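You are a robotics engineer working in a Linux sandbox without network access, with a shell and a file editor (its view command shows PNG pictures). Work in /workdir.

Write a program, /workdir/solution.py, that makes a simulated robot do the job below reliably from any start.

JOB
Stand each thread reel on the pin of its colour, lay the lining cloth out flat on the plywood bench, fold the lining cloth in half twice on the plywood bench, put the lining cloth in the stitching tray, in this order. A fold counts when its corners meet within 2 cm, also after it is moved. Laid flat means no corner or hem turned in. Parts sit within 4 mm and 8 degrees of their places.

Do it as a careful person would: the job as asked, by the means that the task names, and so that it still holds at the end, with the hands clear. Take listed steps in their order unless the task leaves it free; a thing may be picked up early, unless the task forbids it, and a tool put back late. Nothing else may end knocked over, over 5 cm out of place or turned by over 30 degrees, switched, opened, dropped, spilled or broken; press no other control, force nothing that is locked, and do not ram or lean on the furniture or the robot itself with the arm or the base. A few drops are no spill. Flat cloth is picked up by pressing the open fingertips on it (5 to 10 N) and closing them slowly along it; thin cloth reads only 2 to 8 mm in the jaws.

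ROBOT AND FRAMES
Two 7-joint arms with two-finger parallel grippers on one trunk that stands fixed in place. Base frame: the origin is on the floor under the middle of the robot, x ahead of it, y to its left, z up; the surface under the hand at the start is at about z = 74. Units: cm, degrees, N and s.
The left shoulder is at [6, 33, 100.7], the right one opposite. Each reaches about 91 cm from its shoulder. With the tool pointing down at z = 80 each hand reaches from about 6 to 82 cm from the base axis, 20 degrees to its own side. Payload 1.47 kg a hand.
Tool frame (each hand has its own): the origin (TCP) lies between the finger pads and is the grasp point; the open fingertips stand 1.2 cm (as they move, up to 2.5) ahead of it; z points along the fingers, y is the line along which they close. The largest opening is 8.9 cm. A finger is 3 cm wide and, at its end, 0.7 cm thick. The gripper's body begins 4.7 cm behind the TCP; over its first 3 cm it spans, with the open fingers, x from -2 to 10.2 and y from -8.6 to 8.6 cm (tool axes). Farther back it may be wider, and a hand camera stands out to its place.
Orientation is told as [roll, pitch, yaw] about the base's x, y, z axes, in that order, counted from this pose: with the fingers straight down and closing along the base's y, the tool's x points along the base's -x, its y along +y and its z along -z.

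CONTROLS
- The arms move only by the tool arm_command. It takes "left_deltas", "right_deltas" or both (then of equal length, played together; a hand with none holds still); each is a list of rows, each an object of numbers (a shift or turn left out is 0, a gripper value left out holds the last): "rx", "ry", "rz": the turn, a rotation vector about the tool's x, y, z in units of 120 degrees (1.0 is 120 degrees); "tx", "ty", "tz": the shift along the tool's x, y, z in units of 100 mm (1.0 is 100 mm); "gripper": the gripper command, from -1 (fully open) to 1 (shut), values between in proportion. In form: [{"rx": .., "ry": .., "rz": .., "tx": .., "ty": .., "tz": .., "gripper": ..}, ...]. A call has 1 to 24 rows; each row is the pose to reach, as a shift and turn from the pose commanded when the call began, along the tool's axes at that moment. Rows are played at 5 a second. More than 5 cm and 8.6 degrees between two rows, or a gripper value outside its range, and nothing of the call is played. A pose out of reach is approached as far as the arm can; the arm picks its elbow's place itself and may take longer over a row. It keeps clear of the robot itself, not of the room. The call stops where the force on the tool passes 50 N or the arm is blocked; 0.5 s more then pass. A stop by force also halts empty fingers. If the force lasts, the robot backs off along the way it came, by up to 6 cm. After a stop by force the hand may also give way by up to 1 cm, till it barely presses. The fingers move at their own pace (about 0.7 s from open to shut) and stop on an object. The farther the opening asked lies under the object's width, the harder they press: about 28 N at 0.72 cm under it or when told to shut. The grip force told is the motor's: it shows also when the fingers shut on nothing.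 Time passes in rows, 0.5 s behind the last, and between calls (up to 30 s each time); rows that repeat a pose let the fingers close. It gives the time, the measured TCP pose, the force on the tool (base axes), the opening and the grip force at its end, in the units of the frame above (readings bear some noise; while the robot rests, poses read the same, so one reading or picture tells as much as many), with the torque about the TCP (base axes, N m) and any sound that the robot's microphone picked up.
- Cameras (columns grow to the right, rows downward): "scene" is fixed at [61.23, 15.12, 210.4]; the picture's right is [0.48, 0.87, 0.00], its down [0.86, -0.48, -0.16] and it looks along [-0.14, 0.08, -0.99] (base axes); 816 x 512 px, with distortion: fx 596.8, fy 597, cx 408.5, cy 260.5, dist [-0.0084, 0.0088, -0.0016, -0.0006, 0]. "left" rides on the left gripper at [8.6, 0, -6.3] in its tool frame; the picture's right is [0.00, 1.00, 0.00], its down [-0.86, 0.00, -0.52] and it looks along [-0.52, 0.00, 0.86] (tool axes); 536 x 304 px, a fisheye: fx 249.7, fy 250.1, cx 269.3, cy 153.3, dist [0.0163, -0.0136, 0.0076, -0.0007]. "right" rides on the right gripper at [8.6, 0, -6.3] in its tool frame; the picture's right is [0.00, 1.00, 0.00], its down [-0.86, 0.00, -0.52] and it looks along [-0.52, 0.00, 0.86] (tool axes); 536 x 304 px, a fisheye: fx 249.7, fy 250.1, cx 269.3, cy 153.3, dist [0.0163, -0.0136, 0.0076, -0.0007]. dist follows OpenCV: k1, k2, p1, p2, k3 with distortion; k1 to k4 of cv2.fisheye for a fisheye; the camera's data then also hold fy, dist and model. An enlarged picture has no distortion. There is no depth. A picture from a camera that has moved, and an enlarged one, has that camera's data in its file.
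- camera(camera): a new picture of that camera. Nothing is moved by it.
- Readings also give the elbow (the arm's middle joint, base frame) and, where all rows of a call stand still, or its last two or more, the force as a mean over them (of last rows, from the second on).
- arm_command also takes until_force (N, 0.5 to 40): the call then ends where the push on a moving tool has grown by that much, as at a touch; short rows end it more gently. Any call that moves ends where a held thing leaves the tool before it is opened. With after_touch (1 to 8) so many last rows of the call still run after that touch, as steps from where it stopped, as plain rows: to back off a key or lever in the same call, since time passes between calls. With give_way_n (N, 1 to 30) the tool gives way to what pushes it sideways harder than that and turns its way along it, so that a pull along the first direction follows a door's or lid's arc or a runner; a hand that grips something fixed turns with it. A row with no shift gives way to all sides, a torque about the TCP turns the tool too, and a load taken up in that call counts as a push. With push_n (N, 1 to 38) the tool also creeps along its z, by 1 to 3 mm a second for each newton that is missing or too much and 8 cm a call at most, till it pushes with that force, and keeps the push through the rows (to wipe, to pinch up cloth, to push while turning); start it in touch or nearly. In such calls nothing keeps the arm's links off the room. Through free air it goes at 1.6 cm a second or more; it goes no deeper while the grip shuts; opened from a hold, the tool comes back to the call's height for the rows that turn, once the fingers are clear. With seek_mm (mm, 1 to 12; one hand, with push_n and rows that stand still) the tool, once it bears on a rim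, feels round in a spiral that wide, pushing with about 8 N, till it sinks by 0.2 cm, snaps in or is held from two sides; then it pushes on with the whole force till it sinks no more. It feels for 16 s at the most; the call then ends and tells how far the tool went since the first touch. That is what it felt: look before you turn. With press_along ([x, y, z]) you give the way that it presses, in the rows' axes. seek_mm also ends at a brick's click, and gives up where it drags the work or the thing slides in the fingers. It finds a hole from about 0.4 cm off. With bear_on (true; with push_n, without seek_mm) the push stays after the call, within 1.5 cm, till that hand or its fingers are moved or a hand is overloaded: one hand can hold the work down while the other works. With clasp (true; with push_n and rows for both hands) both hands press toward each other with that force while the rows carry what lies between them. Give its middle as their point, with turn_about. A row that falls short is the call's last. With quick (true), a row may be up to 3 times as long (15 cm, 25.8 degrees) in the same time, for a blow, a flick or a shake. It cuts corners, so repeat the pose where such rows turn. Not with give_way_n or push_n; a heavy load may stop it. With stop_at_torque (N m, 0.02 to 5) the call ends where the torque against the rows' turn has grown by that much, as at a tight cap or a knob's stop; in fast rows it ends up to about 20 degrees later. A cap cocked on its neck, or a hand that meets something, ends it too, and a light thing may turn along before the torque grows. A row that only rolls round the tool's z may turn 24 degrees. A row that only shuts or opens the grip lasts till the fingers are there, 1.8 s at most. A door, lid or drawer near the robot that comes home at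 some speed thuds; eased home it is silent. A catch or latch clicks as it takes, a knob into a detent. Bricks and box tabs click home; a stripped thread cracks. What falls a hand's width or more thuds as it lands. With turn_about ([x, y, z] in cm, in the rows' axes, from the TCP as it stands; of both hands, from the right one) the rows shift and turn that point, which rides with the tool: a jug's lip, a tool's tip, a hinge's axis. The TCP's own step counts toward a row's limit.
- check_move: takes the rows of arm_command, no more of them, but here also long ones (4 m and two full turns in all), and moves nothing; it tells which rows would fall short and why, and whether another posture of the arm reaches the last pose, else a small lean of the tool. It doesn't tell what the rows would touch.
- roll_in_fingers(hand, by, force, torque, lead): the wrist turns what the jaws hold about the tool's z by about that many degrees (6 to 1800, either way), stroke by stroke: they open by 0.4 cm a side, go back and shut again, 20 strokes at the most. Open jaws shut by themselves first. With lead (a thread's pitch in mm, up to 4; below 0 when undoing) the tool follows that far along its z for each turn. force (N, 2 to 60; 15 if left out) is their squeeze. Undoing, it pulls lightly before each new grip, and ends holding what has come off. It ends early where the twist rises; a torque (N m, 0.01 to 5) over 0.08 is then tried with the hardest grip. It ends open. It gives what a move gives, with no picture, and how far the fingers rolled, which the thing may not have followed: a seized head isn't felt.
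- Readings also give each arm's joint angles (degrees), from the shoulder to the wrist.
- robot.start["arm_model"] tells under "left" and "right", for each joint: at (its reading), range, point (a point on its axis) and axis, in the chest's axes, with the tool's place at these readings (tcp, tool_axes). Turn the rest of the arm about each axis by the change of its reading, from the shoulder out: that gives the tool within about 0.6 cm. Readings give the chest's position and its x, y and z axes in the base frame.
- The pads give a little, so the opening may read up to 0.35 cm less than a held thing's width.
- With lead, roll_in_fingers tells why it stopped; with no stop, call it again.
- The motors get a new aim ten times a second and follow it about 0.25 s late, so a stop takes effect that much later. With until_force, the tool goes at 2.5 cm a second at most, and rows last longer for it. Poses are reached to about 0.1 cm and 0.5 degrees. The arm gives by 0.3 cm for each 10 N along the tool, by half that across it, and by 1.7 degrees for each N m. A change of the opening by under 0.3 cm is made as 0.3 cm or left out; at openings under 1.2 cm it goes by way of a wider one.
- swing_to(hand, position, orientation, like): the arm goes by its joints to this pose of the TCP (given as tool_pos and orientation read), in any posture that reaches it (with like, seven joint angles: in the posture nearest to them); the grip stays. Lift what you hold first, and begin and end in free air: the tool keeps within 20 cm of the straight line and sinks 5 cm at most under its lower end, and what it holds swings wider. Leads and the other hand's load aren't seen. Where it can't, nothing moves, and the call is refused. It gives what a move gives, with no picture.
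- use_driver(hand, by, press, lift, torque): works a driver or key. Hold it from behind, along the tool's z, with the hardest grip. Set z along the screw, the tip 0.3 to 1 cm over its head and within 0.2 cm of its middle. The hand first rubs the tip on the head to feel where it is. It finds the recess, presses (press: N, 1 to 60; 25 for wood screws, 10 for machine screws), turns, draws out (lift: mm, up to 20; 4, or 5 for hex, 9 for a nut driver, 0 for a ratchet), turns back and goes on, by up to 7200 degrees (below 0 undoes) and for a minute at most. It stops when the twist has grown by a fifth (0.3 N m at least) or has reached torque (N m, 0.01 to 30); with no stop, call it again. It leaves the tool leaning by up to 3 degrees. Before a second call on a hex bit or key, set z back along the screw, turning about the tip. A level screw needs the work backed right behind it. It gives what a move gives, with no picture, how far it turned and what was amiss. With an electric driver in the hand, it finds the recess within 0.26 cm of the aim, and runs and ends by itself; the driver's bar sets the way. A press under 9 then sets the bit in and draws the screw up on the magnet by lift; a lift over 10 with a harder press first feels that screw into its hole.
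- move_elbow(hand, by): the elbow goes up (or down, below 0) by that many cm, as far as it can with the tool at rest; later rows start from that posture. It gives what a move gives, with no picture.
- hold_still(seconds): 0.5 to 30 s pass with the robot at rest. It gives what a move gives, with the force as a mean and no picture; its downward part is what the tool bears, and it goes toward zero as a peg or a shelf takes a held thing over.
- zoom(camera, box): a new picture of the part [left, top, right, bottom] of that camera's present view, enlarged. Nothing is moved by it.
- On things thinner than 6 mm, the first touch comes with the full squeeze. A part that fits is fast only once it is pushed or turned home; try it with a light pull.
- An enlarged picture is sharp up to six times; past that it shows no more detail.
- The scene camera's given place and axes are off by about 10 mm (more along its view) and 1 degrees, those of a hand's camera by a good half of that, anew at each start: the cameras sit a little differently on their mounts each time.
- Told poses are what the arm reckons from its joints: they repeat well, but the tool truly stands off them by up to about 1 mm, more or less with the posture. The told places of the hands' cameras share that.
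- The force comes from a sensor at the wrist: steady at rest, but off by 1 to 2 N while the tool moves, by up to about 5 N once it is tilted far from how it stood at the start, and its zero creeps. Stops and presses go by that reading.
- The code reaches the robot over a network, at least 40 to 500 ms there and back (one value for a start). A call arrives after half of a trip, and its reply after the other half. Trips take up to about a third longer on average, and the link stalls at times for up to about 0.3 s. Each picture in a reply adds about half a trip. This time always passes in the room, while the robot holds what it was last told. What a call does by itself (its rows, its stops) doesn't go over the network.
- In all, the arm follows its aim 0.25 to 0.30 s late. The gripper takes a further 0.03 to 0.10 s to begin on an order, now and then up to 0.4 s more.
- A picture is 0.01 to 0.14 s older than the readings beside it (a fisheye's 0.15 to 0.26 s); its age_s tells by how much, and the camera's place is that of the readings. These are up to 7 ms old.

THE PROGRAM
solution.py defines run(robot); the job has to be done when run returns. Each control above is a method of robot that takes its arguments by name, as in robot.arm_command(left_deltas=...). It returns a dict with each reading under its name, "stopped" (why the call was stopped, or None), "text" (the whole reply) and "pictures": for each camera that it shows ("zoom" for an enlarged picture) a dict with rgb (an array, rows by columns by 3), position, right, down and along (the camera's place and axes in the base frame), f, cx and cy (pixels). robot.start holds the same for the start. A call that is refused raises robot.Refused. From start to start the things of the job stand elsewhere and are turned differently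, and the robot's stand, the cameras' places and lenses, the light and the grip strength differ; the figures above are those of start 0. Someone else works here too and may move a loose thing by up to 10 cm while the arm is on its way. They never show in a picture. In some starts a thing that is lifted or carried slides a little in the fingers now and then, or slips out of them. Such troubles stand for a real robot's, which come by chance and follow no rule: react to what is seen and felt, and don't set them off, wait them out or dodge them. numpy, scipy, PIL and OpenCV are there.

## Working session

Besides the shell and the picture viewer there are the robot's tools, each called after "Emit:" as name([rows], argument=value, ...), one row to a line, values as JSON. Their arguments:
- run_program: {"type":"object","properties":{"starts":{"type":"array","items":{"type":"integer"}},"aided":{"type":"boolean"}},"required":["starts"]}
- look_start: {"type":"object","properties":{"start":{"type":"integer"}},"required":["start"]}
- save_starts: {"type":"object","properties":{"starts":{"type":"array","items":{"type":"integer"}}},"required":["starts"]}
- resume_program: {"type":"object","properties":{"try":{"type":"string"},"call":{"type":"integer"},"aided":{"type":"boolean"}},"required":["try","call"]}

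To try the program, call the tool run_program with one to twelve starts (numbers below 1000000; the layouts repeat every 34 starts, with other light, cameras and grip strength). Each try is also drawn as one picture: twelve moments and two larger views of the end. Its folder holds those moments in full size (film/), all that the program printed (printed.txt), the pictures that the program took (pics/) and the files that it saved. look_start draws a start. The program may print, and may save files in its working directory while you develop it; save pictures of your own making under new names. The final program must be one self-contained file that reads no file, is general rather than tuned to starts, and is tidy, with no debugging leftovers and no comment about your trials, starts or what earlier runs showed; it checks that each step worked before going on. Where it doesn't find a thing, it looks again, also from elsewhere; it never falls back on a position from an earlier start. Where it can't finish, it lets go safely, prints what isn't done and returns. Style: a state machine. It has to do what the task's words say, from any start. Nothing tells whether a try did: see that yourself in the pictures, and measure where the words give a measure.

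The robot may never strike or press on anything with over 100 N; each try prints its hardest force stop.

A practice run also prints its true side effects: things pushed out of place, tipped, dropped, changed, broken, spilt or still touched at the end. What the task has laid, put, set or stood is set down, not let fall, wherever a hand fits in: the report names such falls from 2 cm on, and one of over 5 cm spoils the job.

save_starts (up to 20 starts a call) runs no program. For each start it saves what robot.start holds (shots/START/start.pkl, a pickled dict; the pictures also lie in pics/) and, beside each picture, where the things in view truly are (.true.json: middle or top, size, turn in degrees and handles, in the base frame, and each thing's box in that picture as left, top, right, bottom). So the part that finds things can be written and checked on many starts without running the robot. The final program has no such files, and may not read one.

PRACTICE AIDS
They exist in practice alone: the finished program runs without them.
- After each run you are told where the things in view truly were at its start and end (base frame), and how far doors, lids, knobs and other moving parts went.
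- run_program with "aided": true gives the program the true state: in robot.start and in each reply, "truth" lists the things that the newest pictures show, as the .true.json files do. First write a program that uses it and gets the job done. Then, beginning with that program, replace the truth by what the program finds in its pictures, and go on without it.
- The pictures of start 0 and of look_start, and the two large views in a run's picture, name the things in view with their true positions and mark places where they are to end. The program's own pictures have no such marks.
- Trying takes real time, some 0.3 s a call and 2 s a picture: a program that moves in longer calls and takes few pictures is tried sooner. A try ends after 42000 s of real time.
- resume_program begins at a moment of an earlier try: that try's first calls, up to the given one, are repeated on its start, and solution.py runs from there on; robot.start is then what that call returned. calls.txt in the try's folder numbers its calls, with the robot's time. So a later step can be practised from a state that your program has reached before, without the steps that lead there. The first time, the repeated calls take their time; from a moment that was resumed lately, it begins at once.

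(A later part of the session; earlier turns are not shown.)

```bash
cd /workdir; cat src/f_world.py src/z_main.py
```

```text
# ---------------------------------------------------------------- the workplace

HAND_CAMERA, HAND_CAMERA_AIM = np.array([8.6, 0.0, -6.3]), unit([-0.42, 0.0, 0.91])
TRAVEL_Z = 91.0


class Workplace:
    """What is known of the bench and the things on it, and the ways to look at them."""

    def __init__(self, body):
        self.body = body
        pictures = body.robot.start["pictures"]
        self.cameras = {name: Camera(name, pictures[name]) for name in ("scene", *HANDS)}
        self.first_views = [self.view(name, pictures[name]) for name in self.cameras]
        self.corner = find_bench(self.first_views)
        self.doubt = 2.0
        self.tray = self.board = None
        self.standing, self.seated, self.heap = {}, set(), []
        self.parkings = {}

    @property
    def bounds(self):
        return self.corner, self.corner + [BENCH_DEPTH, BENCH_WIDTH]

    def pin(self, colour):
        return self.tray.place(PINS[COLOURS.index(colour)])

    def seat(self, colour):
        """Where the top of a reel is on its pin."""
        return at(self.pin(colour), DISC_Z + REEL_HEIGHT)

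    def reel_tops(self, but=None):
        tops = {**self.standing, **{colour: self.seat(colour) for colour in self.seated}}
        return [top for colour, top in tops.items() if colour != but]

    def ground(self, xy):
        """The height of what a reel stands on at a place."""
        if (np.abs(self.tray.local(xy)) < TRAY_HALF).all():
            return DISC_Z if self.tray.local(xy)[1] > PIN_ROW - 3.4 else TRAY_FLOOR_Z
        on_board = self.board and (np.abs(self.board.local(xy)) < BOARD_HALF).all()
        return BENCH_Z + BOARD_THICKNESS if on_board else BENCH_Z

    def furniture(self):
        """The walls along the bench's left and far edges, the shelf on struts over its far right
        corner, the robot's own stand and all that is behind it."""
        (_, right), (far, left) = self.bounds
        return [block((50.0, left + 50.3), (200.0, 50.0), rounding=self.doubt),
                block((far + 50.0, 0.0), (50.0, 200.0), rounding=self.doubt),
                block((far, right), (28.5, 35.0), 130.0, 113.5, rounding=self.doubt),
                *[block((far, right + aside), (out, 1.0), 130.0, low, rounding=self.doubt)
                  for aside in (3.2, 31.7) for out, low in ((8.0, 103.0), (15.0, 107.0), (22.0, 110.5))],
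                block((4.0, 0.0), (11.5, 48.0), BENCH_Z + 1.0),
                block((-5.0, 0.0), rounding=3.0),
                block((-67.0, 0.0), (50.0, 200.0))]

    def blocks(self, but=None):
        """All that the hands must keep off, but for one reel."""
        blocks = self.furniture() + self.heap
        blocks += [block(top, top=top[2], rounding=REEL_RADIUS) for top in self.reel_tops(but)]
        x, y = np.subtract(TRAY_HALF, 0.5)
        for middle, half in (((x, 0), (0, y)), ((-x, 0), (0, y)), ((0, -y), (x, 0)), ((0, y), (x, 0))):
            blocks.append(block(self.tray.place(middle), half, TRAY_RIM_Z, yaw=self.tray.yaw, rounding=0.5))
        return blocks

    def board_blocks(self):
        board = self.board
        return [block(board.centre, BOARD_HALF, BENCH_Z + BOARD_THICKNESS, yaw=board.yaw)] if board else []

    def in_tray(self, points):
        return (np.abs(self.tray.local(points) - TRAY_BAY) < np.add(TRAY_BAY_HALF, 0.5)).all()

    def overall(self, height=86.0):
        """The furniture, and a layer over the whole bench that covers whatever may be on it."""
        return self.furniture() + [block(np.mean(self.bounds, 0), (BENCH_DEPTH / 2, BENCH_WIDTH / 2), height)]

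    def go(self, route):
        self.body.travel(route, self.overall())

    def view(self, name, picture):
        body = self.body
        arms = [body.arm[h].balls(body.joints(h)[None], body.opening(h)) for h in HANDS]
        return View(self.cameras[name], picture, [ball for middles, radii in arms for ball in zip(middles[0], radii)])

    def look(self, name):
        return self.view(name, self.body.call("camera", camera=name)["pictures"][name])

    def look_closer(self, points):
        """An enlarged picture of the scene that covers some points."""
        whole = self.first_views[0]
        pixels = whole.pixels(points, anywhere=True).reshape(-1, 2)
        low = np.clip(pixels.min(0), 0, whole.size - 60)
        box = [int(v) for v in (*low, *np.clip(pixels.max(0), low + 60, whole.size))]
        return self.view("scene", self.body.call("zoom", camera="scene", box=box)["pictures"]["zoom"])

    def nearer_hand(self, point):
        return min(HANDS, key=lambda hand: length(point[:2] - self.body.arm[hand].shoulder[:2]))

    def look_at(self, hand, target, turn=0.0, tilt=25.0, distance=28.0):
        """Points a hand's camera at a target, as nearly from the asked side as the arm can."""
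        outward = self.body.arm[hand].outward(target)
        options = []
        for t, lean, far in itertools.product(range(-100, 101, 20), (0, 12, 25, 40, 55), (0, 5, 12)):
            pose = Pose.tilted(target, outward + t, lean)
            pose = pose.shifted(-pose.axes @ (HAND_CAMERA + (distance + far) * HAND_CAMERA_AIM))
            options.append((abs(t - turn) + abs(lean - tilt) + 4 * far, [pose]))
        self.go(self.body.best_route(hand, options, MAX_OPENING, self.overall()))
        return self.look(hand)

    def parking(self, hand):
        """A place on a hand's own side, out of the other's way and the scene camera's view."""
        if (hand, self.doubt) not in self.parkings:
            arm, options = self.body.arm[hand], []
            for facing, reach, z in itertools.product(range(-20, 61, 10), (25, 30, 36), (95, 101)):
                pos = at(arm.shoulder[:2] + reach * way(SIDE[hand] * facing), z)
                options.append((2 * abs(reach - 30) - z / 3 - facing, [Pose.tilted(pos, SIDE[hand] * (facing - 15))]))
            lane = Grid(self.corner + [2.0, 20.0], self.corner + [50.0, 97.0], 1.5).points(BENCH_Z)

            def price(route):
                middles, radii = arm.balls(route.postures, PINCH_OPENING)
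                view = View(self.cameras["scene"], self.first_views[0].picture, zip(middles[0], radii))
                return route.price + 3 * view.hidden(lane).sum()

            routes = self.body.routes(hand, options, MAX_OPENING, self.overall())
            self.parkings[hand, self.doubt] = min(routes, key=lambda route: (route.room < 0, price(route)))
        return self.parkings[hand, self.doubt]

    def park(self, hand):
        route = self.parking(hand)
        if length(self.body.pose(hand).pos - route.keys[0].pos) > 1.0:
            self.go(route)

    def loose_tops(self, view, low, high):
        """The reel tops in a view but for those over the pins, which a pin on a pale disc may feign."""
        return [(top, colour) for top, colour in find_reel_tops(view, low, high)
                if length(self.tray.place(PINS) - view.slid(top, DISC_Z)[:2]).min() > DISC_RADIUS + 1.0]

    def calibrate(self, views):
        """Adjusts the cameras and the places of tray and reels till all their lines of sight meet."""
        tops = [(view, top, colour) for view in views for top, colour in self.loose_tops(view, *self.bounds)]
        named = [(top, colour) for view, top, colour in tops if colour and length(top - view.position) < 70.0]
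        reels = {colour: np.median([top for top, c in named if c == colour], 0) for _, colour in named}
        sightings = []
        for view in views:
            tray = find_tray(view, self.tray.centre - 30.0, self.tray.centre + 30.0)
            seen = {COLOURS.index(colour): disc for colour, disc in (find_discs(view, tray) if tray else {}).items()}
            for k, guess in enumerate(reels.values(), len(PINS)):
                near = min((top for v, top, _ in tops if v is view), key=lambda t: length(t - guess), default=guess + 9)
                if length(near - guess) < (4.5 if view.camera.name == "scene" else 3.0):
                    seen[k] = near
            if seen:
                sightings.append((view, list(seen), view.pixels(list(seen.values()), anywhere=True)))
        doubts = np.concatenate([camera.doubt for camera in self.cameras.values()])

        def misses(unknowns, heights, height_doubt, tolerance):
            errors, tray, places = np.split(unknowns, [len(doubts), len(doubts) + 3])
            for camera, error in zip(self.cameras.values(), errors.reshape(3, -1)):
                camera.error = error
            self.tray, self.standing = Frame(tray[:2], tray[2]), dict(zip(reels, places.reshape(-1, 3)))
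            marks = np.vstack([at(self.tray.place(PINS), DISC_Z), places.reshape(-1, 3)])
            off = np.vstack([view.pixels(marks[seen], anywhere=True) - pixels for view, seen, pixels in sightings]) / 0.5
            off /= np.sqrt(1 + length(off) / tolerance + (length(off) / (3 * tolerance)) ** 2)[:, None]
            return np.concatenate([errors / doubts, (places[2::3] - heights) / height_doubt, off.ravel()])

        unknowns = np.concatenate([0 * doubts, self.tray.centre, [self.tray.yaw], *reels.values()])
        for height_doubt, tolerance in ((0.5, 20.0), (0.03, 3.0)):
            heights = np.array([self.ground(self.standing.get(c, reels[c])) + REEL_HEIGHT for c in reels])
            unknowns = least_squares(misses, unknowns, args=(heights, height_doubt, tolerance), max_nfev=10).x
            misses(unknowns, heights, height_doubt, tolerance)
            self.board = find_board([v for v in views if v.camera.name != "right"], *self.bounds, self.tray)
        self.corner, self.doubt = find_bench(self.first_views + views[-1:]), 0.0

    def fit_tray(self, middles):
        """Moves the tray so that its pins are under the middles of their colours."""
        if middles:
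            own = np.array([PINS[COLOURS.index(colour)] for colour in middles])
            seen = np.array(list(middles.values()))[:, :2]
            yaw = bearing((own[:, 0] - own[:, 0].mean()) @ seen) if len(middles) > 2 else self.tray.yaw
            self.tray = Frame(seen.mean(0) - Frame(np.zeros(2), yaw).place(own.mean(0)), yaw)

    def note_tray(self, view):
        """Brings the tray's place up to date. Returns the middles of the free discs that show."""
        discs = {colour: middle for colour, middle in find_discs(view, self.tray).items() if colour not in self.seated}
        self.fit_tray(discs)
        return discs

    def note_reels(self, view):
        """Brings the places of the standing reels in a hand's view up to date. Returns their colours."""
        seen = set()
        for top, colour in self.loose_tops(view, view.position - 26.0, view.position + 26.0):
            top = view.slid(top, self.ground(top) + REEL_HEIGHT)
            colour = next((c for c, old in self.standing.items() if length(top - old) < 1.5), colour)
            if colour and colour not in self.seated | seen and length(self.tray.place(PINS) - top[:2]).min() > 1.5:
                self.standing[colour] = top
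                seen.add(colour)
        return seen

    def note_heap(self, view):
        """Covers the cloth with blocks that grow higher toward its middle."""
        grid = Grid(*self.bounds, 0.5)
        inside = ndimage.distance_transform_edt(largest_patch(cloth_share(view.tones_at(grid.points(76.0))) > 0.5))
        cells = np.argwhere(inside[::7, ::7] > 1) * 7
        self.heap = [block(grid.place(cell), top=min(83.0, 77.5 + 0.6 * inside[tuple(cell)]), rounding=2.0)
                     for cell in cells]

    def cloth_outline(self):
        for hand in HANDS:
            self.park(hand)
        grid = Grid(self.bounds[0] - 4.0, self.bounds[1], 0.5)
        points = grid.points(BENCH_Z)
        points = points[largest_patch(cloth_share(self.look("scene").tones_at(points)) > 0.5)]
        if not len(points):
            raise Setback("the lining cloth is not to be seen")
        view = self.look_closer(points[::5, None] + at(4.0 * spokes(8), 0.0))
        return Outline(view, points.min(0) - 4.0, points.max(0) + 4.0, self.ground(points.mean(0)) + CLOTH_THICKNESS)


# ---------------------------------------------------------------- the state machine

MOST_STATES, MOST_SETBACKS, MOST_SECONDS = 400, 40, 3000.0


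class Job(ReelStates, ClothStates):
    """Each state does one step, checks it and returns the next state. A setback leads to the
    fallback state of the present part of the job."""

    def __init__(self, robot):
        self.body = Body(robot)
        self.place = Workplace(self.body)
        self.fallback = self.survey
        self.tries = Counter()
        self.colour = self.hand = self.tilt = self.spot = self.lying = None
        self.last_seen = at(self.place.corner + [25.0, 95.0], BENCH_Z)
        self.gripping, self.fold_way = False, None
        self.cloth, self.folds, self.folds_tried, self.holding = None, None, 0, []

    def run(self):
        state = self.survey
        for _ in range(MOST_STATES):
            if not state or self.tries["setbacks"] > MOST_SETBACKS or self.body.readings["time_s"] > MOST_SECONDS:
                break
            try:
                state = self.enter(state)
            except (Setback, self.body.robot.Refused):
                self.tries["setbacks"] += 1
                state = self.fallback

    def enter(self, state):
        return state()


def run(robot):
    Job(robot).run()
```

```bash
cd /workdir; cat src/g_reels.py
```

```text
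# ---------------------------------------------------------------- states: the reels

REEL_OPENING, RELEASE_OPENING = 4.8, 3.8
GRIP_TILTS = (0, 15, 30, 42, -15, 54)
SETTING_TILTS = (55, 62, 68, -45, -38)
LYING_GRIP = (1.7, 0.8)  # how far the TCP stands off a lying reel's axis, and in from its end


class ReelStates:
    """The states that find the reels and the pins, and bring them together."""

    def survey(self):
        """Looks at pins and reels from several sides; that also tells how the cameras are mounted."""
        place = self.place
        views = list(place.first_views)
        for view in views:
            place.tray = find_tray(view, *place.bounds) or place.tray
        for spot in ((45, 30), (25, 25), (60, 35), (40, 12), (40, 60)):
            if place.tray is None:
                view = place.look_at("right", at(place.corner + spot, BENCH_Z), tilt=40, distance=34)
                place.tray = find_tray(view, *place.bounds)
        if place.tray is None:
            raise Setback("the stitching tray is not to be seen")
        for turn, tilt, distance in ((60, 12, 24), (0, 40, 32), (0, 12, 21), (-60, 12, 24)):
            views.append(place.look_at("right", at(place.pin("white"), DISC_Z), turn, tilt, distance))
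            place.tray = find_tray(views[-1], *place.bounds) or place.tray
        place.park("right")
        tops = [top for view in place.first_views for top, _ in place.loose_tops(view, *place.bounds)]
        middle = np.median(tops + [at(place.corner + [25.0, 95.0], 80.0)], 0)
        for turn, tilt, distance in ((-80, 12, 26), (0, 25, 36), (0, 0, 20), (60, 12, 24)):
            views.append(place.look_at("left", middle, turn, tilt, distance))
        place.park("left")
        views.append(place.look("scene"))
        place.calibrate(views)
        place.note_heap(views[-1])
        self.fallback = self.recover_reel
        return self.choose_reel

    def choose_reel(self):
        """Takes the reels in the order of their pins, from the farther end of the row."""
        place = self.place
        shoulder = self.body.arm["right"].shoulder[:2]
        order = max(COLOURS, COLOURS[::-1], key=lambda row: length(place.pin(row[0]) - shoulder))
        waiting = [colour for colour in order if colour not in place.seated and self.tries[colour] < 9]
        if not waiting:
            return self.check_reels
        self.colour = min(waiting, key=lambda colour: self.tries[colour] // 5)
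        self.tries[self.colour] += 1
        return self.plan_reel if self.colour in place.standing else self.find_reel

    def free_route(self, hand, options, opening):
        """The best route beside the parked other arm, or None. After several tries it may brush the cloth."""
        place = self.place
        blocks = [b for b in place.blocks(but=self.colour) if self.tries[self.colour] < 3 or b not in place.heap]
        return self.body.clear_route(hand, options, opening, blocks, other=place.parking(OTHER[hand]).postures)

    def reel_route(self, hand, top, tilt, opening, stand_off=0.0):
        """A route down to the grip on a reel that has its top at a point."""
        outward = self.body.arm[hand].outward(top)
        options = []
        for turn in range(-150, 151, 15):
            grip = Pose.tilted(top, outward + turn, tilt)
            above = grip.at_height(TRAVEL_Z).shifted(-stand_off * way(grip.heading))
            options.append((abs(turn) * (0.1 + max(tilt, 0) / 100), [above, grip.raised(7.5), grip]))
        return self.free_route(hand, options, opening)

    def pin_route(self, hand, tilt):
        return self.reel_route(hand, self.place.seat(self.colour), tilt, RELEASE_OPENING, max(0.0, 1.0 + tilt / 10))

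    def bare_spots(self):
        """Where the top of a reel may be on bare bench between the arms, the handiest places first."""
        place = self.place
        spots = Grid(place.corner + 7.0, place.bounds[1] - 10.0, 3.0).points(BENCH_Z + 0.5).reshape(-1, 3)
        blocks = place.blocks(but=self.colour) + [block(place.tray.centre, TRAY_HALF, yaw=place.tray.yaw)]
        if place.board:
            blocks.append(block(place.board.centre, BOARD_HALF, yaw=place.board.yaw))
        free = gaps(spots, blocks)
        reach = np.max([length(spots[:, :2] - arm.shoulder[:2]) for arm in self.body.arm.values()], 0)
        edge = spots[:, 0] - place.corner[0]
        cost = np.maximum(reach - 62, 0) + 3 * np.maximum(9 - free, 0) + np.maximum(18 - edge, 0) + reach / 50
        return [at(spots[k], BENCH_Z + REEL_HEIGHT) for k in np.argsort(cost) if free[k] > 4.0][:90:5]

    def plan_reel(self):
        """Chooses hand, grip and goal: the pin if that hand reaches it, else a spot for the next grip."""
        top = self.place.standing[self.colour]
        grips = [(hand, tilt) for tilt in GRIP_TILTS for hand in HANDS]
        pinning = [grip for grip in grips if self.pin_route(*grip)]
        taking = [(hand, tilt) for hand, tilt in grips if self.reel_route(hand, top, tilt, REEL_OPENING)]
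        for hand, tilt in taking:
            if (hand, tilt) in pinning:
                self.hand, self.tilt, self.spot = hand, tilt, None
                return self.take_reel
        for spot in self.bare_spots():
            if any(self.reel_route(hand, spot, tilt, REEL_OPENING) for hand, tilt in pinning):
                for hand, tilt in taking:
                    if self.reel_route(hand, spot, tilt, RELEASE_OPENING):
                        self.hand, self.tilt, self.spot = hand, tilt, spot
                        return self.take_reel
        raise Setback(f"no hand can bring the {self.colour} reel on")

    def holds_reel(self):
        return self.gripping and 2.0 < self.body.opening(self.hand) < 6.2

    def grip_and_lift(self, grip, above):
        body, hand = self.body, self.hand
        body.move({hand: grip}, until_force=8)
        self.gripping = True
        self.place.standing.pop(self.colour, None)
        self.last_seen = grip.pos
        body.move({"open": {hand: 0.0}, hand: grip, "wait": 0.4}, {hand: grip.raised(1.0)}, {hand: above})
        if not self.holds_reel():
            raise Setback(f"the {self.colour} reel is not in the fingers")

    def let_go(self, opening=RELEASE_OPENING):
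        hand, here = self.hand, self.body.pose(self.hand)
        self.gripping, self.last_seen = False, here.pos
        self.body.move({"open": {hand: opening}, "wait": 0.2}, {hand: here.raised(3.0), "speed": 8.0},
                       {hand: here.at_height(TRAVEL_Z)})

    def take_reel(self):
        body, place, hand = self.body, self.place, self.hand
        self.last_seen = place.standing[self.colour]
        route = self.reel_route(hand, self.last_seen, self.tilt, REEL_OPENING)
        place.park(OTHER[hand])
        place.go(route)
        above, _, planned = route.keys
        body.move({hand: planned.raised(4.5), "open": {hand: REEL_OPENING}})
        if self.colour not in place.note_reels(place.look(hand)):
            raise Setback(f"the {self.colour} reel is no longer where it stood")
        grip = planned.to(place.standing[self.colour])
        postures, _ = body.arm[hand].follow(body.joints(hand)[None], [[grip.raised(2.0), grip]])
        if (length(grip.pos - planned.pos) > 0.8
                or body.room(hand, postures, REEL_OPENING, place.blocks(but=self.colour)).min() < min(route.room, 0) - 2):
            body.move({hand: above})
            return self.choose_reel
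        self.grip_and_lift(grip, above)
        return self.pin_reel if self.spot is None else self.set_reel_down

    def set_reel_down(self):
        """Stands the held reel on the bench, to be gripped anew."""
        body, place, hand = self.body, self.place, self.hand
        spots = self.bare_spots() if self.spot is None else [self.spot]
        route = next(filter(None, (self.reel_route(hand, spot, self.tilt, REEL_OPENING) for spot in spots)), None)
        if route is None:
            raise Setback(f"there is nowhere to set the {self.colour} reel down")
        place.go(route)
        down = route.keys[-1]
        body.move({hand: down.raised(2.5)}, speed=15.0)
        body.attempt({hand: down.raised(-0.8)}, speed=2.0, until_force=3)
        self.let_go(REEL_OPENING)
        place.standing[self.colour] = at(down.pos, BENCH_Z + REEL_HEIGHT)
        return self.choose_reel if self.colour in place.note_reels(place.look(hand)) else self.find_reel

    def pin_reel(self):
        body, place, hand = self.body, self.place, self.hand
        route = self.pin_route(hand, self.tilt)
        if route is None:
            raise Setback(f"no clear way to the {self.colour} pin")
        place.go(route)
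        discs = place.note_tray(place.look(hand))
        if self.colour not in discs:
            return self.find_pins
        seated = route.keys[-1].to(at(discs[self.colour], DISC_Z + REEL_HEIGHT))
        lowest = seated.pos[2] - 0.7
        body.move({hand: seated.raised(7.5)}, {hand: seated.raised(5.8), "speed": 8.0})
        body.attempt({hand: seated.at_height(lowest)}, speed=2.0, until_force=3)
        if self.holds_reel() and body.pose(hand).pos[2] > lowest + 3.0:
            body.attempt({hand: body.pose(hand), "wait": 0.4}, push_n=5, seek_mm=5,
                         press_along=(-UP @ seated.axes).tolist())
            body.attempt({hand: body.pose(hand).at_height(lowest)}, speed=2.0, until_force=3)
        if not self.holds_reel() or body.pose(hand).pos[2] > lowest + 3.0:
            raise Setback(f"the {self.colour} reel has not gone on its pin")
        self.let_go()
        if self.colour not in self.seen_seated(place.look(hand), [self.colour]):
            return self.find_reel
        place.seated.add(self.colour)
        return self.choose_reel

    def find_pins(self):
        """Looks for the pins from farther off, when they aren't where they were."""
        place = self.place
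        self.tries["pins"] += 1
        view = place.look_at(self.hand, at(place.pin("white"), DISC_Z), 30 * (-1) ** self.tries["pins"], 25, 32)
        place.tray = find_tray(view, *place.bounds) or find_tray(place.look("scene"), *place.bounds) or place.tray
        place.note_tray(view)
        if self.tries["pins"] % 3 == 0:
            raise Setback(f"the {self.colour} pin is not to be seen")
        return self.pin_reel

    def seen_seated(self, view, colours):
        """The tops of those reels that a view shows upright on their pins."""
        tops = {}
        for colour in colours:
            seat = self.place.seat(colour)
            top, radius, share = fit_circle(view, seat, REEL_RADIUS)
            ring = view.tones_at(top + at(spokes(24), 0.0))
            if (share > 0.5 and abs(radius - REEL_RADIUS) < 0.12 and length(top - seat) < 0.7
                    and likeness(ring, "flange").mean() > 0.3):
                tops[colour] = top
        return tops

    def known_balls(self):
        """Balls over what may be taken for the sought reel: the other reels and its own pin's disc."""
        tops = self.place.reel_tops(but=self.colour)
        return ([(top - down * UP, 1.9) for top in tops for down in (0.0, 2.0, 4.0, 5.4)]
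                + [(at(self.place.pin(self.colour), DISC_Z), DISC_RADIUS + 0.1)])

    def reel_leads(self):
        """Yields places where the sought reel may be: near where it was, then all over the bench."""
        place = self.place
        low, high = place.bounds[0] - 1.0, place.bounds[1] + 1.0
        spots = [self.last_seen[:2], None] + [place.corner + [x, y] for x in (20, 55) for y in (95, 60, 25)]
        for spot in spots:
            if spot is None:
                for hand in HANDS:
                    place.park(hand)
                view = place.look("scene")
                place.note_heap(view)
            else:
                place.park(OTHER[place.nearer_hand(spot)])
                view = place.look_at(place.nearer_hand(spot), at(spot, BENCH_Z + 2.0), tilt=20, distance=32)
            tops = [top for top, _ in place.loose_tops(view, low, high)
                    if all(length(view.slid(top, known[2]) - known) > 2.0 for known in place.reel_tops(self.colour))]
            yield from find_blobs(view, self.colour, low, high, self.known_balls())[:2] + tops

    def find_reel(self):
        """Looks for a reel that was moved or has slipped, and tells whether it stands or lies."""
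        place = self.place
        place.standing.pop(self.colour, None)
        if length(self.last_seen[:2] - place.pin(self.colour)) < 3.0:
            place.park("left")
            if self.seen_seated(place.look_at("right", place.seat(self.colour), distance=22), [self.colour]):
                place.seated.add(self.colour)
                return self.choose_reel
        tried = []
        for lead in self.reel_leads():
            if len(tried) > 5 or any(length(lead[:2] - old[:2]) < 3.0 for old in tried):
                continue
            tried.append(lead)
            hand, views = place.nearer_hand(lead), []
            place.park(OTHER[hand])
            for turn, tilt in ((0, 0), (-70, 5), (70, 5), (0, 55)):
                views.append(place.look_at(hand, at(lead, BENCH_Z + 3.0), turn, tilt, 22))
                if self.colour in place.note_reels(views[-1]):
                    return self.choose_reel
            middle, axis, agreement = fit_reel(views, self.colour, at(lead, BENCH_Z + 2.0), self.known_balls())
            if agreement > 0.4:
                self.lying = middle, axis
                return self.right_reel
        self.tries[self.colour] += 4
        return self.choose_reel

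    def right_reel(self):
        """Takes a lying reel slantwise near one end, so that a turn of the hand stands it up."""
        middle, axis = self.lying
        off, inward = LYING_GRIP
        for tilt, hand in itertools.product(SETTING_TILTS, HANDS):
            options = []
            for up in (axis, -axis):
                down = unit(up[2] * up - UP)
                out, (c, s) = np.sign(tilt) * down, way(tilt)
                x, z = c * out + s * up, s * out - c * up
                pos = middle + (REEL_HEIGHT / 2 - inward) * up - off * down
                grip = self.body.arm[hand].unwound(Pose.from_axes(pos, np.column_stack([x, np.cross(z, x), z])))
                options.append((0.0, [grip.at_height(TRAVEL_Z), grip]))
            route = self.free_route(hand, options, REEL_OPENING)
            spots = (spot - inward * UP for spot in (self.bare_spots() if route else []))
            spot = next((spot for spot in spots if self.reel_route(hand, spot, tilt, REEL_OPENING)), None)
            if spot is not None:
                self.hand, self.tilt, self.spot = hand, tilt, spot
                self.reach_lying_reel(route, REEL_OPENING)
                return self.set_reel_down
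        return self.shift_reel

    def reach_lying_reel(self, route, opening):
        above, grip = route.keys
        self.place.park(OTHER[route.hand])
        self.place.go(route)
        self.body.move({route.hand: grip.raised(3.8), "open": {route.hand: opening}}, speed=15.0)
        self.grip_and_lift(grip, above)

    def end_grip_route(self, hand, middle, headings, tilt, aside, opening):
        options = []
        for heading in headings:
            rise = 2.3 * way(tilt)[0] + 1.5 * abs(way(tilt)[1]) - 0.9
            grip = self.body.arm[hand].unwound(Pose.tilted(middle + at(aside * way(heading), rise), heading, tilt))
            options.append((0.0, [grip.at_height(TRAVEL_Z), grip]))
        return self.free_route(hand, options, opening)

    def shift_reel(self):
        """Takes a reel that lies in a tight place by its ends and lays it where there is room."""
        middle, axis = self.lying
        headings = (bearing(axis) + 90, bearing(axis) - 90)
        for opening, aside, tilt, hand in itertools.product((7.4, 6.6), (0.0, 1.0, -1.0, -2.0), GRIP_TILTS, HANDS):
            route = self.end_grip_route(hand, middle, headings, tilt, aside, opening)
            for spot in self.bare_spots() if route else []:
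                outward = self.body.arm[hand].outward(spot)
                laying = self.end_grip_route(hand, at(spot, BENCH_Z + 1.4), (outward - 70, outward + 70), tilt,
                                             aside, opening)
                if laying:
                    self.hand, self.tilt = hand, None
                    self.reach_lying_reel(route, opening)
                    self.place.go(laying)
                    self.body.move({hand: laying.keys[-1].raised(2.0)}, speed=15.0)
                    self.body.attempt({hand: laying.keys[-1].raised(-0.5)}, speed=2.0, until_force=3)
                    self.let_go(opening)
                    return self.choose_reel
        self.tries[self.colour] += 1
        raise Setback(f"no hand can take the lying {self.colour} reel")

    def recover_reel(self):
        """After a setback: hands up, a held reel back on the bench, and another look."""
        body, place = self.body, self.place
        if self.gripping and not (self.holds_reel() and self.tilt is not None):
            self.gripping, self.last_seen = False, body.pose(self.hand).pos
            body.attempt({"open": {self.hand: MAX_OPENING}, "wait": 2.0})
        for hand in HANDS:
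            body.withdraw(hand, TRAVEL_Z, place.blocks())
        if self.gripping:
            self.spot = None
            return self.set_reel_down
        place.standing.pop(self.colour, None)
        return self.choose_reel

    def check_reels(self):
        """Makes sure that all reels stand on their pins, and where that leaves the tray."""
        place = self.place
        place.park("left")
        tops = {}
        for turn in (0, 40, -40):
            if place.seated - set(tops):
                view = place.look_at("right", place.seat("white"), turn, 25, 27)
                tops.update(self.seen_seated(view, COLOURS))
        missing, place.seated = place.seated - set(tops), set(tops)
        place.fit_tray(tops)
        for colour in missing:
            self.last_seen = place.seat(colour)
        return self.choose_reel if missing else self.begin_cloth
```

```bash
cd /workdir; cat exp/dbg.py; cat dev/lib.py dev/ed.py dev/tops_data.py; cat build.sh
```

```text
import time as _time, json as _json, traceback as _tb
np.set_printoptions(precision=2,suppress=True,linewidth=200)
_t0=_time.time()
_log=open('log.txt','w')
_n=[0]
LIMIT=[3300,900]
class _Watchdog(BaseException): pass
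_states=[0]; _cloth=[0]
def log(*a): print(*a,file=_log,flush=True)
def truth(b,name): return [t for t in b.readings.get('truth',[]) if t['name']==name]
def cloth_truth(b):
    c=truth(b,'lining cloth')
    return c[0] if c else None
_jl=open('joints.jsonl','w')
_call=Body.call
def _logged(self,control,**a):
    if _time.time()-_t0>LIMIT[0] or _n[0]>LIMIT[1]:
        log('WATCHDOG'); raise _Watchdog()
    _n[0]+=1; before={h:self.joints(h) for h in HANDS}
    try: r=_call(self,control,**a)
    except self.robot.Refused as e:
        log(f'  #{_n[0]} REFUSED',e); raise
    _jl.write(_json.dumps({'n':_n[0],'control':control,'args':a,**{k:v for k,v in r.items() if k not in('pictures',)}})+'\n'); _jl.flush()
    if control in('camera','zoom'):
        log(f"  #{_n[0]} {control} {a['camera']}")
        for p in r['pictures'].values(): p['n']=_n[0]
        return r
    s=f"  #{_n[0]} [{r.get('time_s',0):.1f}s real {_time.time()-_t0:.0f} cpu {_time.process_time():.0f}] {control[:5]} { {k:v for k,v in a.items() if isinstance(v,(int,float))} or ''}"
    for h in HANDS:
        if h+'_deltas' in a or a.get('hand')==h:
            p=self.pose(h); s+=f" {h[0].upper()} {p.pos} h{p.heading:.0f} l{np.round(p.lean)} w{self.opening(h)} F{self.force(h)}"
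            if 'like' in a: s+=f" dq {np.abs(self.joints(h)-before[h]).max():.0f} off {np.abs(self.joints(h)-a['like']).max():.1f}"
    log(s)
    ex=[l for l in r['text'].split('\n') if not l.startswith(('left_','right_','chest','time_s','left joints','right joints','taken','stops so far','hardest'))]
    if ex: log('       ',' '.join(ex)[:260])
    c=cloth_truth(self)
    if c and _cloth[0] and control=='arm_command': log('      C',' '.join(','.join(map(str,p)) for p in c['own_corners']),c['lies_open'],c['top_z'])
    return r
Body.call=_logged
_enter=Job.enter
def _entered(self,state):
    _states[0]+=1
    if _states[0]>600 or _time.time()-_t0>LIMIT[0]:
        log('WATCHDOG'); raise _Watchdog()
    log('STATE',state.__name__,*([self.colour,self.hand,self.tilt,self.spot] if 'reel' in state.__name__ else []))
    try: nxt=_enter(self,state)
    except (Setback,self.body.robot.Refused) as e:
        log('SETBACK',e); raise
    except Exception:
        log('CRASH',_tb.format_exc()); raise
    if state.__name__=='begin_cloth': _cloth[0]=1
    if state.__name__=='look_at_cloth':
        o=self.cloth; c=cloth_truth(self.body)
        log(f'  LOOK #{_n[0]} area {o.area:.0f} sides {o.sides} uneven {o.unevenness:.1f} folds {self.folds} way {self.fold_way} stuck {self.tries["stuck"]}',c and (c['lies_open'],c['own_corners']))
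    if state.__name__ in('survey','begin_cloth'):
        p=self.place
        for c in p.cameras.values(): log('CAM',c.name,c.error)
        log('PLACE',p.corner,p.tray,p.board,p.standing)
        _json.dump({'cams':{c.name:[c.error.tolist(),c.wood.tolist()] for c in p.cameras.values()},'corner':p.corner.tolist(),'tray':[*p.tray.centre,p.tray.yaw],'board':p.board and [*p.board.centre,p.board.yaw]},open('calib.json','w'))
    if state.__name__=='find_reel': log('  LYING',self.lying,self.place.standing.get(self.colour))
    if self.body.readings.get('truth') and 'reel' in state.__name__ and state.__name__ not in('choose_reel','plan_reel'):
        log('  TRUTH',[(*t['centre'],t['tilt']) for t in truth(self.body,'thread reel')])
    return nxt
Job.enter=_entered
_pinch=Job.pinch
def _pinched(self,grips):
    _pinch(self,grips)
    for h,(p,t) in grips.items(): log(f'  PINCH {h} corner {p.corner} in {bearing(p.inward):.0f} layers {p.layers} depth {p.depth} skew {p.skew} h{t.heading:.0f} lean {np.round(t.lean)} -> w {self.body.opening(h)}')
Job.pinch=_pinched
_seen=Pinch.seen_in
def _seen_in(self,*a):
    r=_seen(self,*a); log('  SEEN',self.corner,'->',r.corner); return r
Pinch.seen_in=_seen_in
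_run=run
def run(robot):
    try: _run(robot)
    except _Watchdog: print('WATCHDOG')
import glob,sys,os,time,re
from common import *
from mont import montage
for _f in sorted(glob.glob('/workdir/src/*.py')): exec(compile(open(_f).read(),_f,'exec'))
np.set_printoptions(precision=2,suppress=True,linewidth=170)
def calls(run): return {j['n']:j for j in map(json.loads,open(f'/workdir/runs/{run}/joints.jsonl'))}
def run_views(run):
    """call number -> View, with that run's calibration"""
    D=f'/workdir/runs/{run}'; J=calls(run); cal=json.load(open(D+'/calib.json')) if os.path.exists(D+'/calib.json') else None
    cams={c:Camera(c,loadpic(f'{D}/pics/000_{c}.png')) for c in('scene','left','right')}
    if cal:
        for c in cams: cams[c].error=np.array((cal['cams'][c][0]+[0])[:7])
    fs=sorted((f for f in glob.glob(D+'/pics/*.png') if not os.path.basename(f).startswith('000')),key=lambda f:int(os.path.basename(f).split('_')[0]))
    ns=[n for n,j in J.items() if j['control'] in('camera','zoom')][:len(fs)]
    class L(dict):
        def __missing__(s,n):
            v=View(cams[n],loadpic(f'{D}/pics/000_{n}.png')) if isinstance(n,str) else View(cams[J[n]['args']['camera']],loadpic(fs[ns.index(n)])); s[n]=v
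            prev=[j for k,j in J.items() if not isinstance(n,str) and k<n and 'left_width' in j]
            if prev:
                for h in HANDS:
                    c,r=Arm(h,[0,0,100.7]).balls(np.array([prev[-1][h+'_joint angles']]),prev[-1][h+'_width']); v.balls+=list(zip(c[0],r))
            return v
    V=L(); V.ns=ns; V.J=J; V.cams=cams; V.cal=cal; return V
def sub(f,a,b,c=1):
    f='/workdir/'+f; s=open(f).read(); assert a in s,(f,a); open(f,'w').write(s.replace(a,b,c))
def cut(f,a,b,new):
    f='/workdir/'+f; s=open(f).read(); i=s.index(a); j=s.index(b,i) if b else len(s); open(f,'w').write(s[:i]+new+s[j:])
from lib import *
import pickle
ORD=['blue','white','pink','yellow','black']
def all_views(pats=('007','008'),maxn=330):
    for pat in pats:
      for d in sorted(glob.glob(f'/workdir/runs/{pat}_*')):
        run=os.path.basename(d)
        if not os.path.exists(d+'/calib.json') or os.path.getsize(d+'/joints.jsonl')>2e7: continue
        V=run_views(run); last=None
        for n in sorted(V.J):
            if n>maxn: break
            R=[t for t in V.J[n].get('truth',[]) if t['name']=='thread reel']
            if len(R)==5: last=dict(zip(ORD,R))
            if n in V.ns and last and V.J[n]['args']['camera']!='scene':
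                for t in R:
                    c=min(last,key=lambda c:length(np.subtract(last[c]['centre'],t['centre']))); last[c]=t
                yield run,n,V[n],dict(last); del V[n]
if __name__=='__main__':
  rows=[]
  for run,n,v,R in all_views():
    for c,t in R.items():
        if 5<t['tilt']<175 or t['centre'][2]>80: continue
        top=np.array(t['centre'])+[0,0,2.8]; rim=top+at(1.9*spokes(12),0.)
        d=v.position-top
        if length(d)>45 or np.isnan(v.pixels(rim)).any() or v.hidden(rim).any(): continue
        m,r,s=fit_circle(v,top,1.5)
        if s<0.5: m=top
        ring=np.nanmean(v.tones_at(m+at(spokes(24),0.)),0); bore=np.nanmean(v.tones_at(m+at(.2*spokes(8),0.)),0)
        side=np.array([at(m[:2]+1.35*way(bearing(d)+turn),m[2]-down) for turn in(-20,0,20) for down in(2.5,3,3.5,4,4.5)])
        th=np.median(v.tones_at(side),0)
        rows.append(dict(run=run,n=n,c=c,dist=length(d),obl=length(d[:2])/d[2],r=r,s=s,off=length(m-top),ring=ring,bore=bore,th=th,z=top[2],h=d[2],hid=v.hidden(side).mean()))
  pickle.dump(rows,open('/workdir/tmp/tops.pkl','wb')); print(len(rows))
#!/bin/bash
cd /workdir; cat src/*.py "$@" > solution.py; python -c "import ast;ast.parse(open('/workdir/solution.py').read())"
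```

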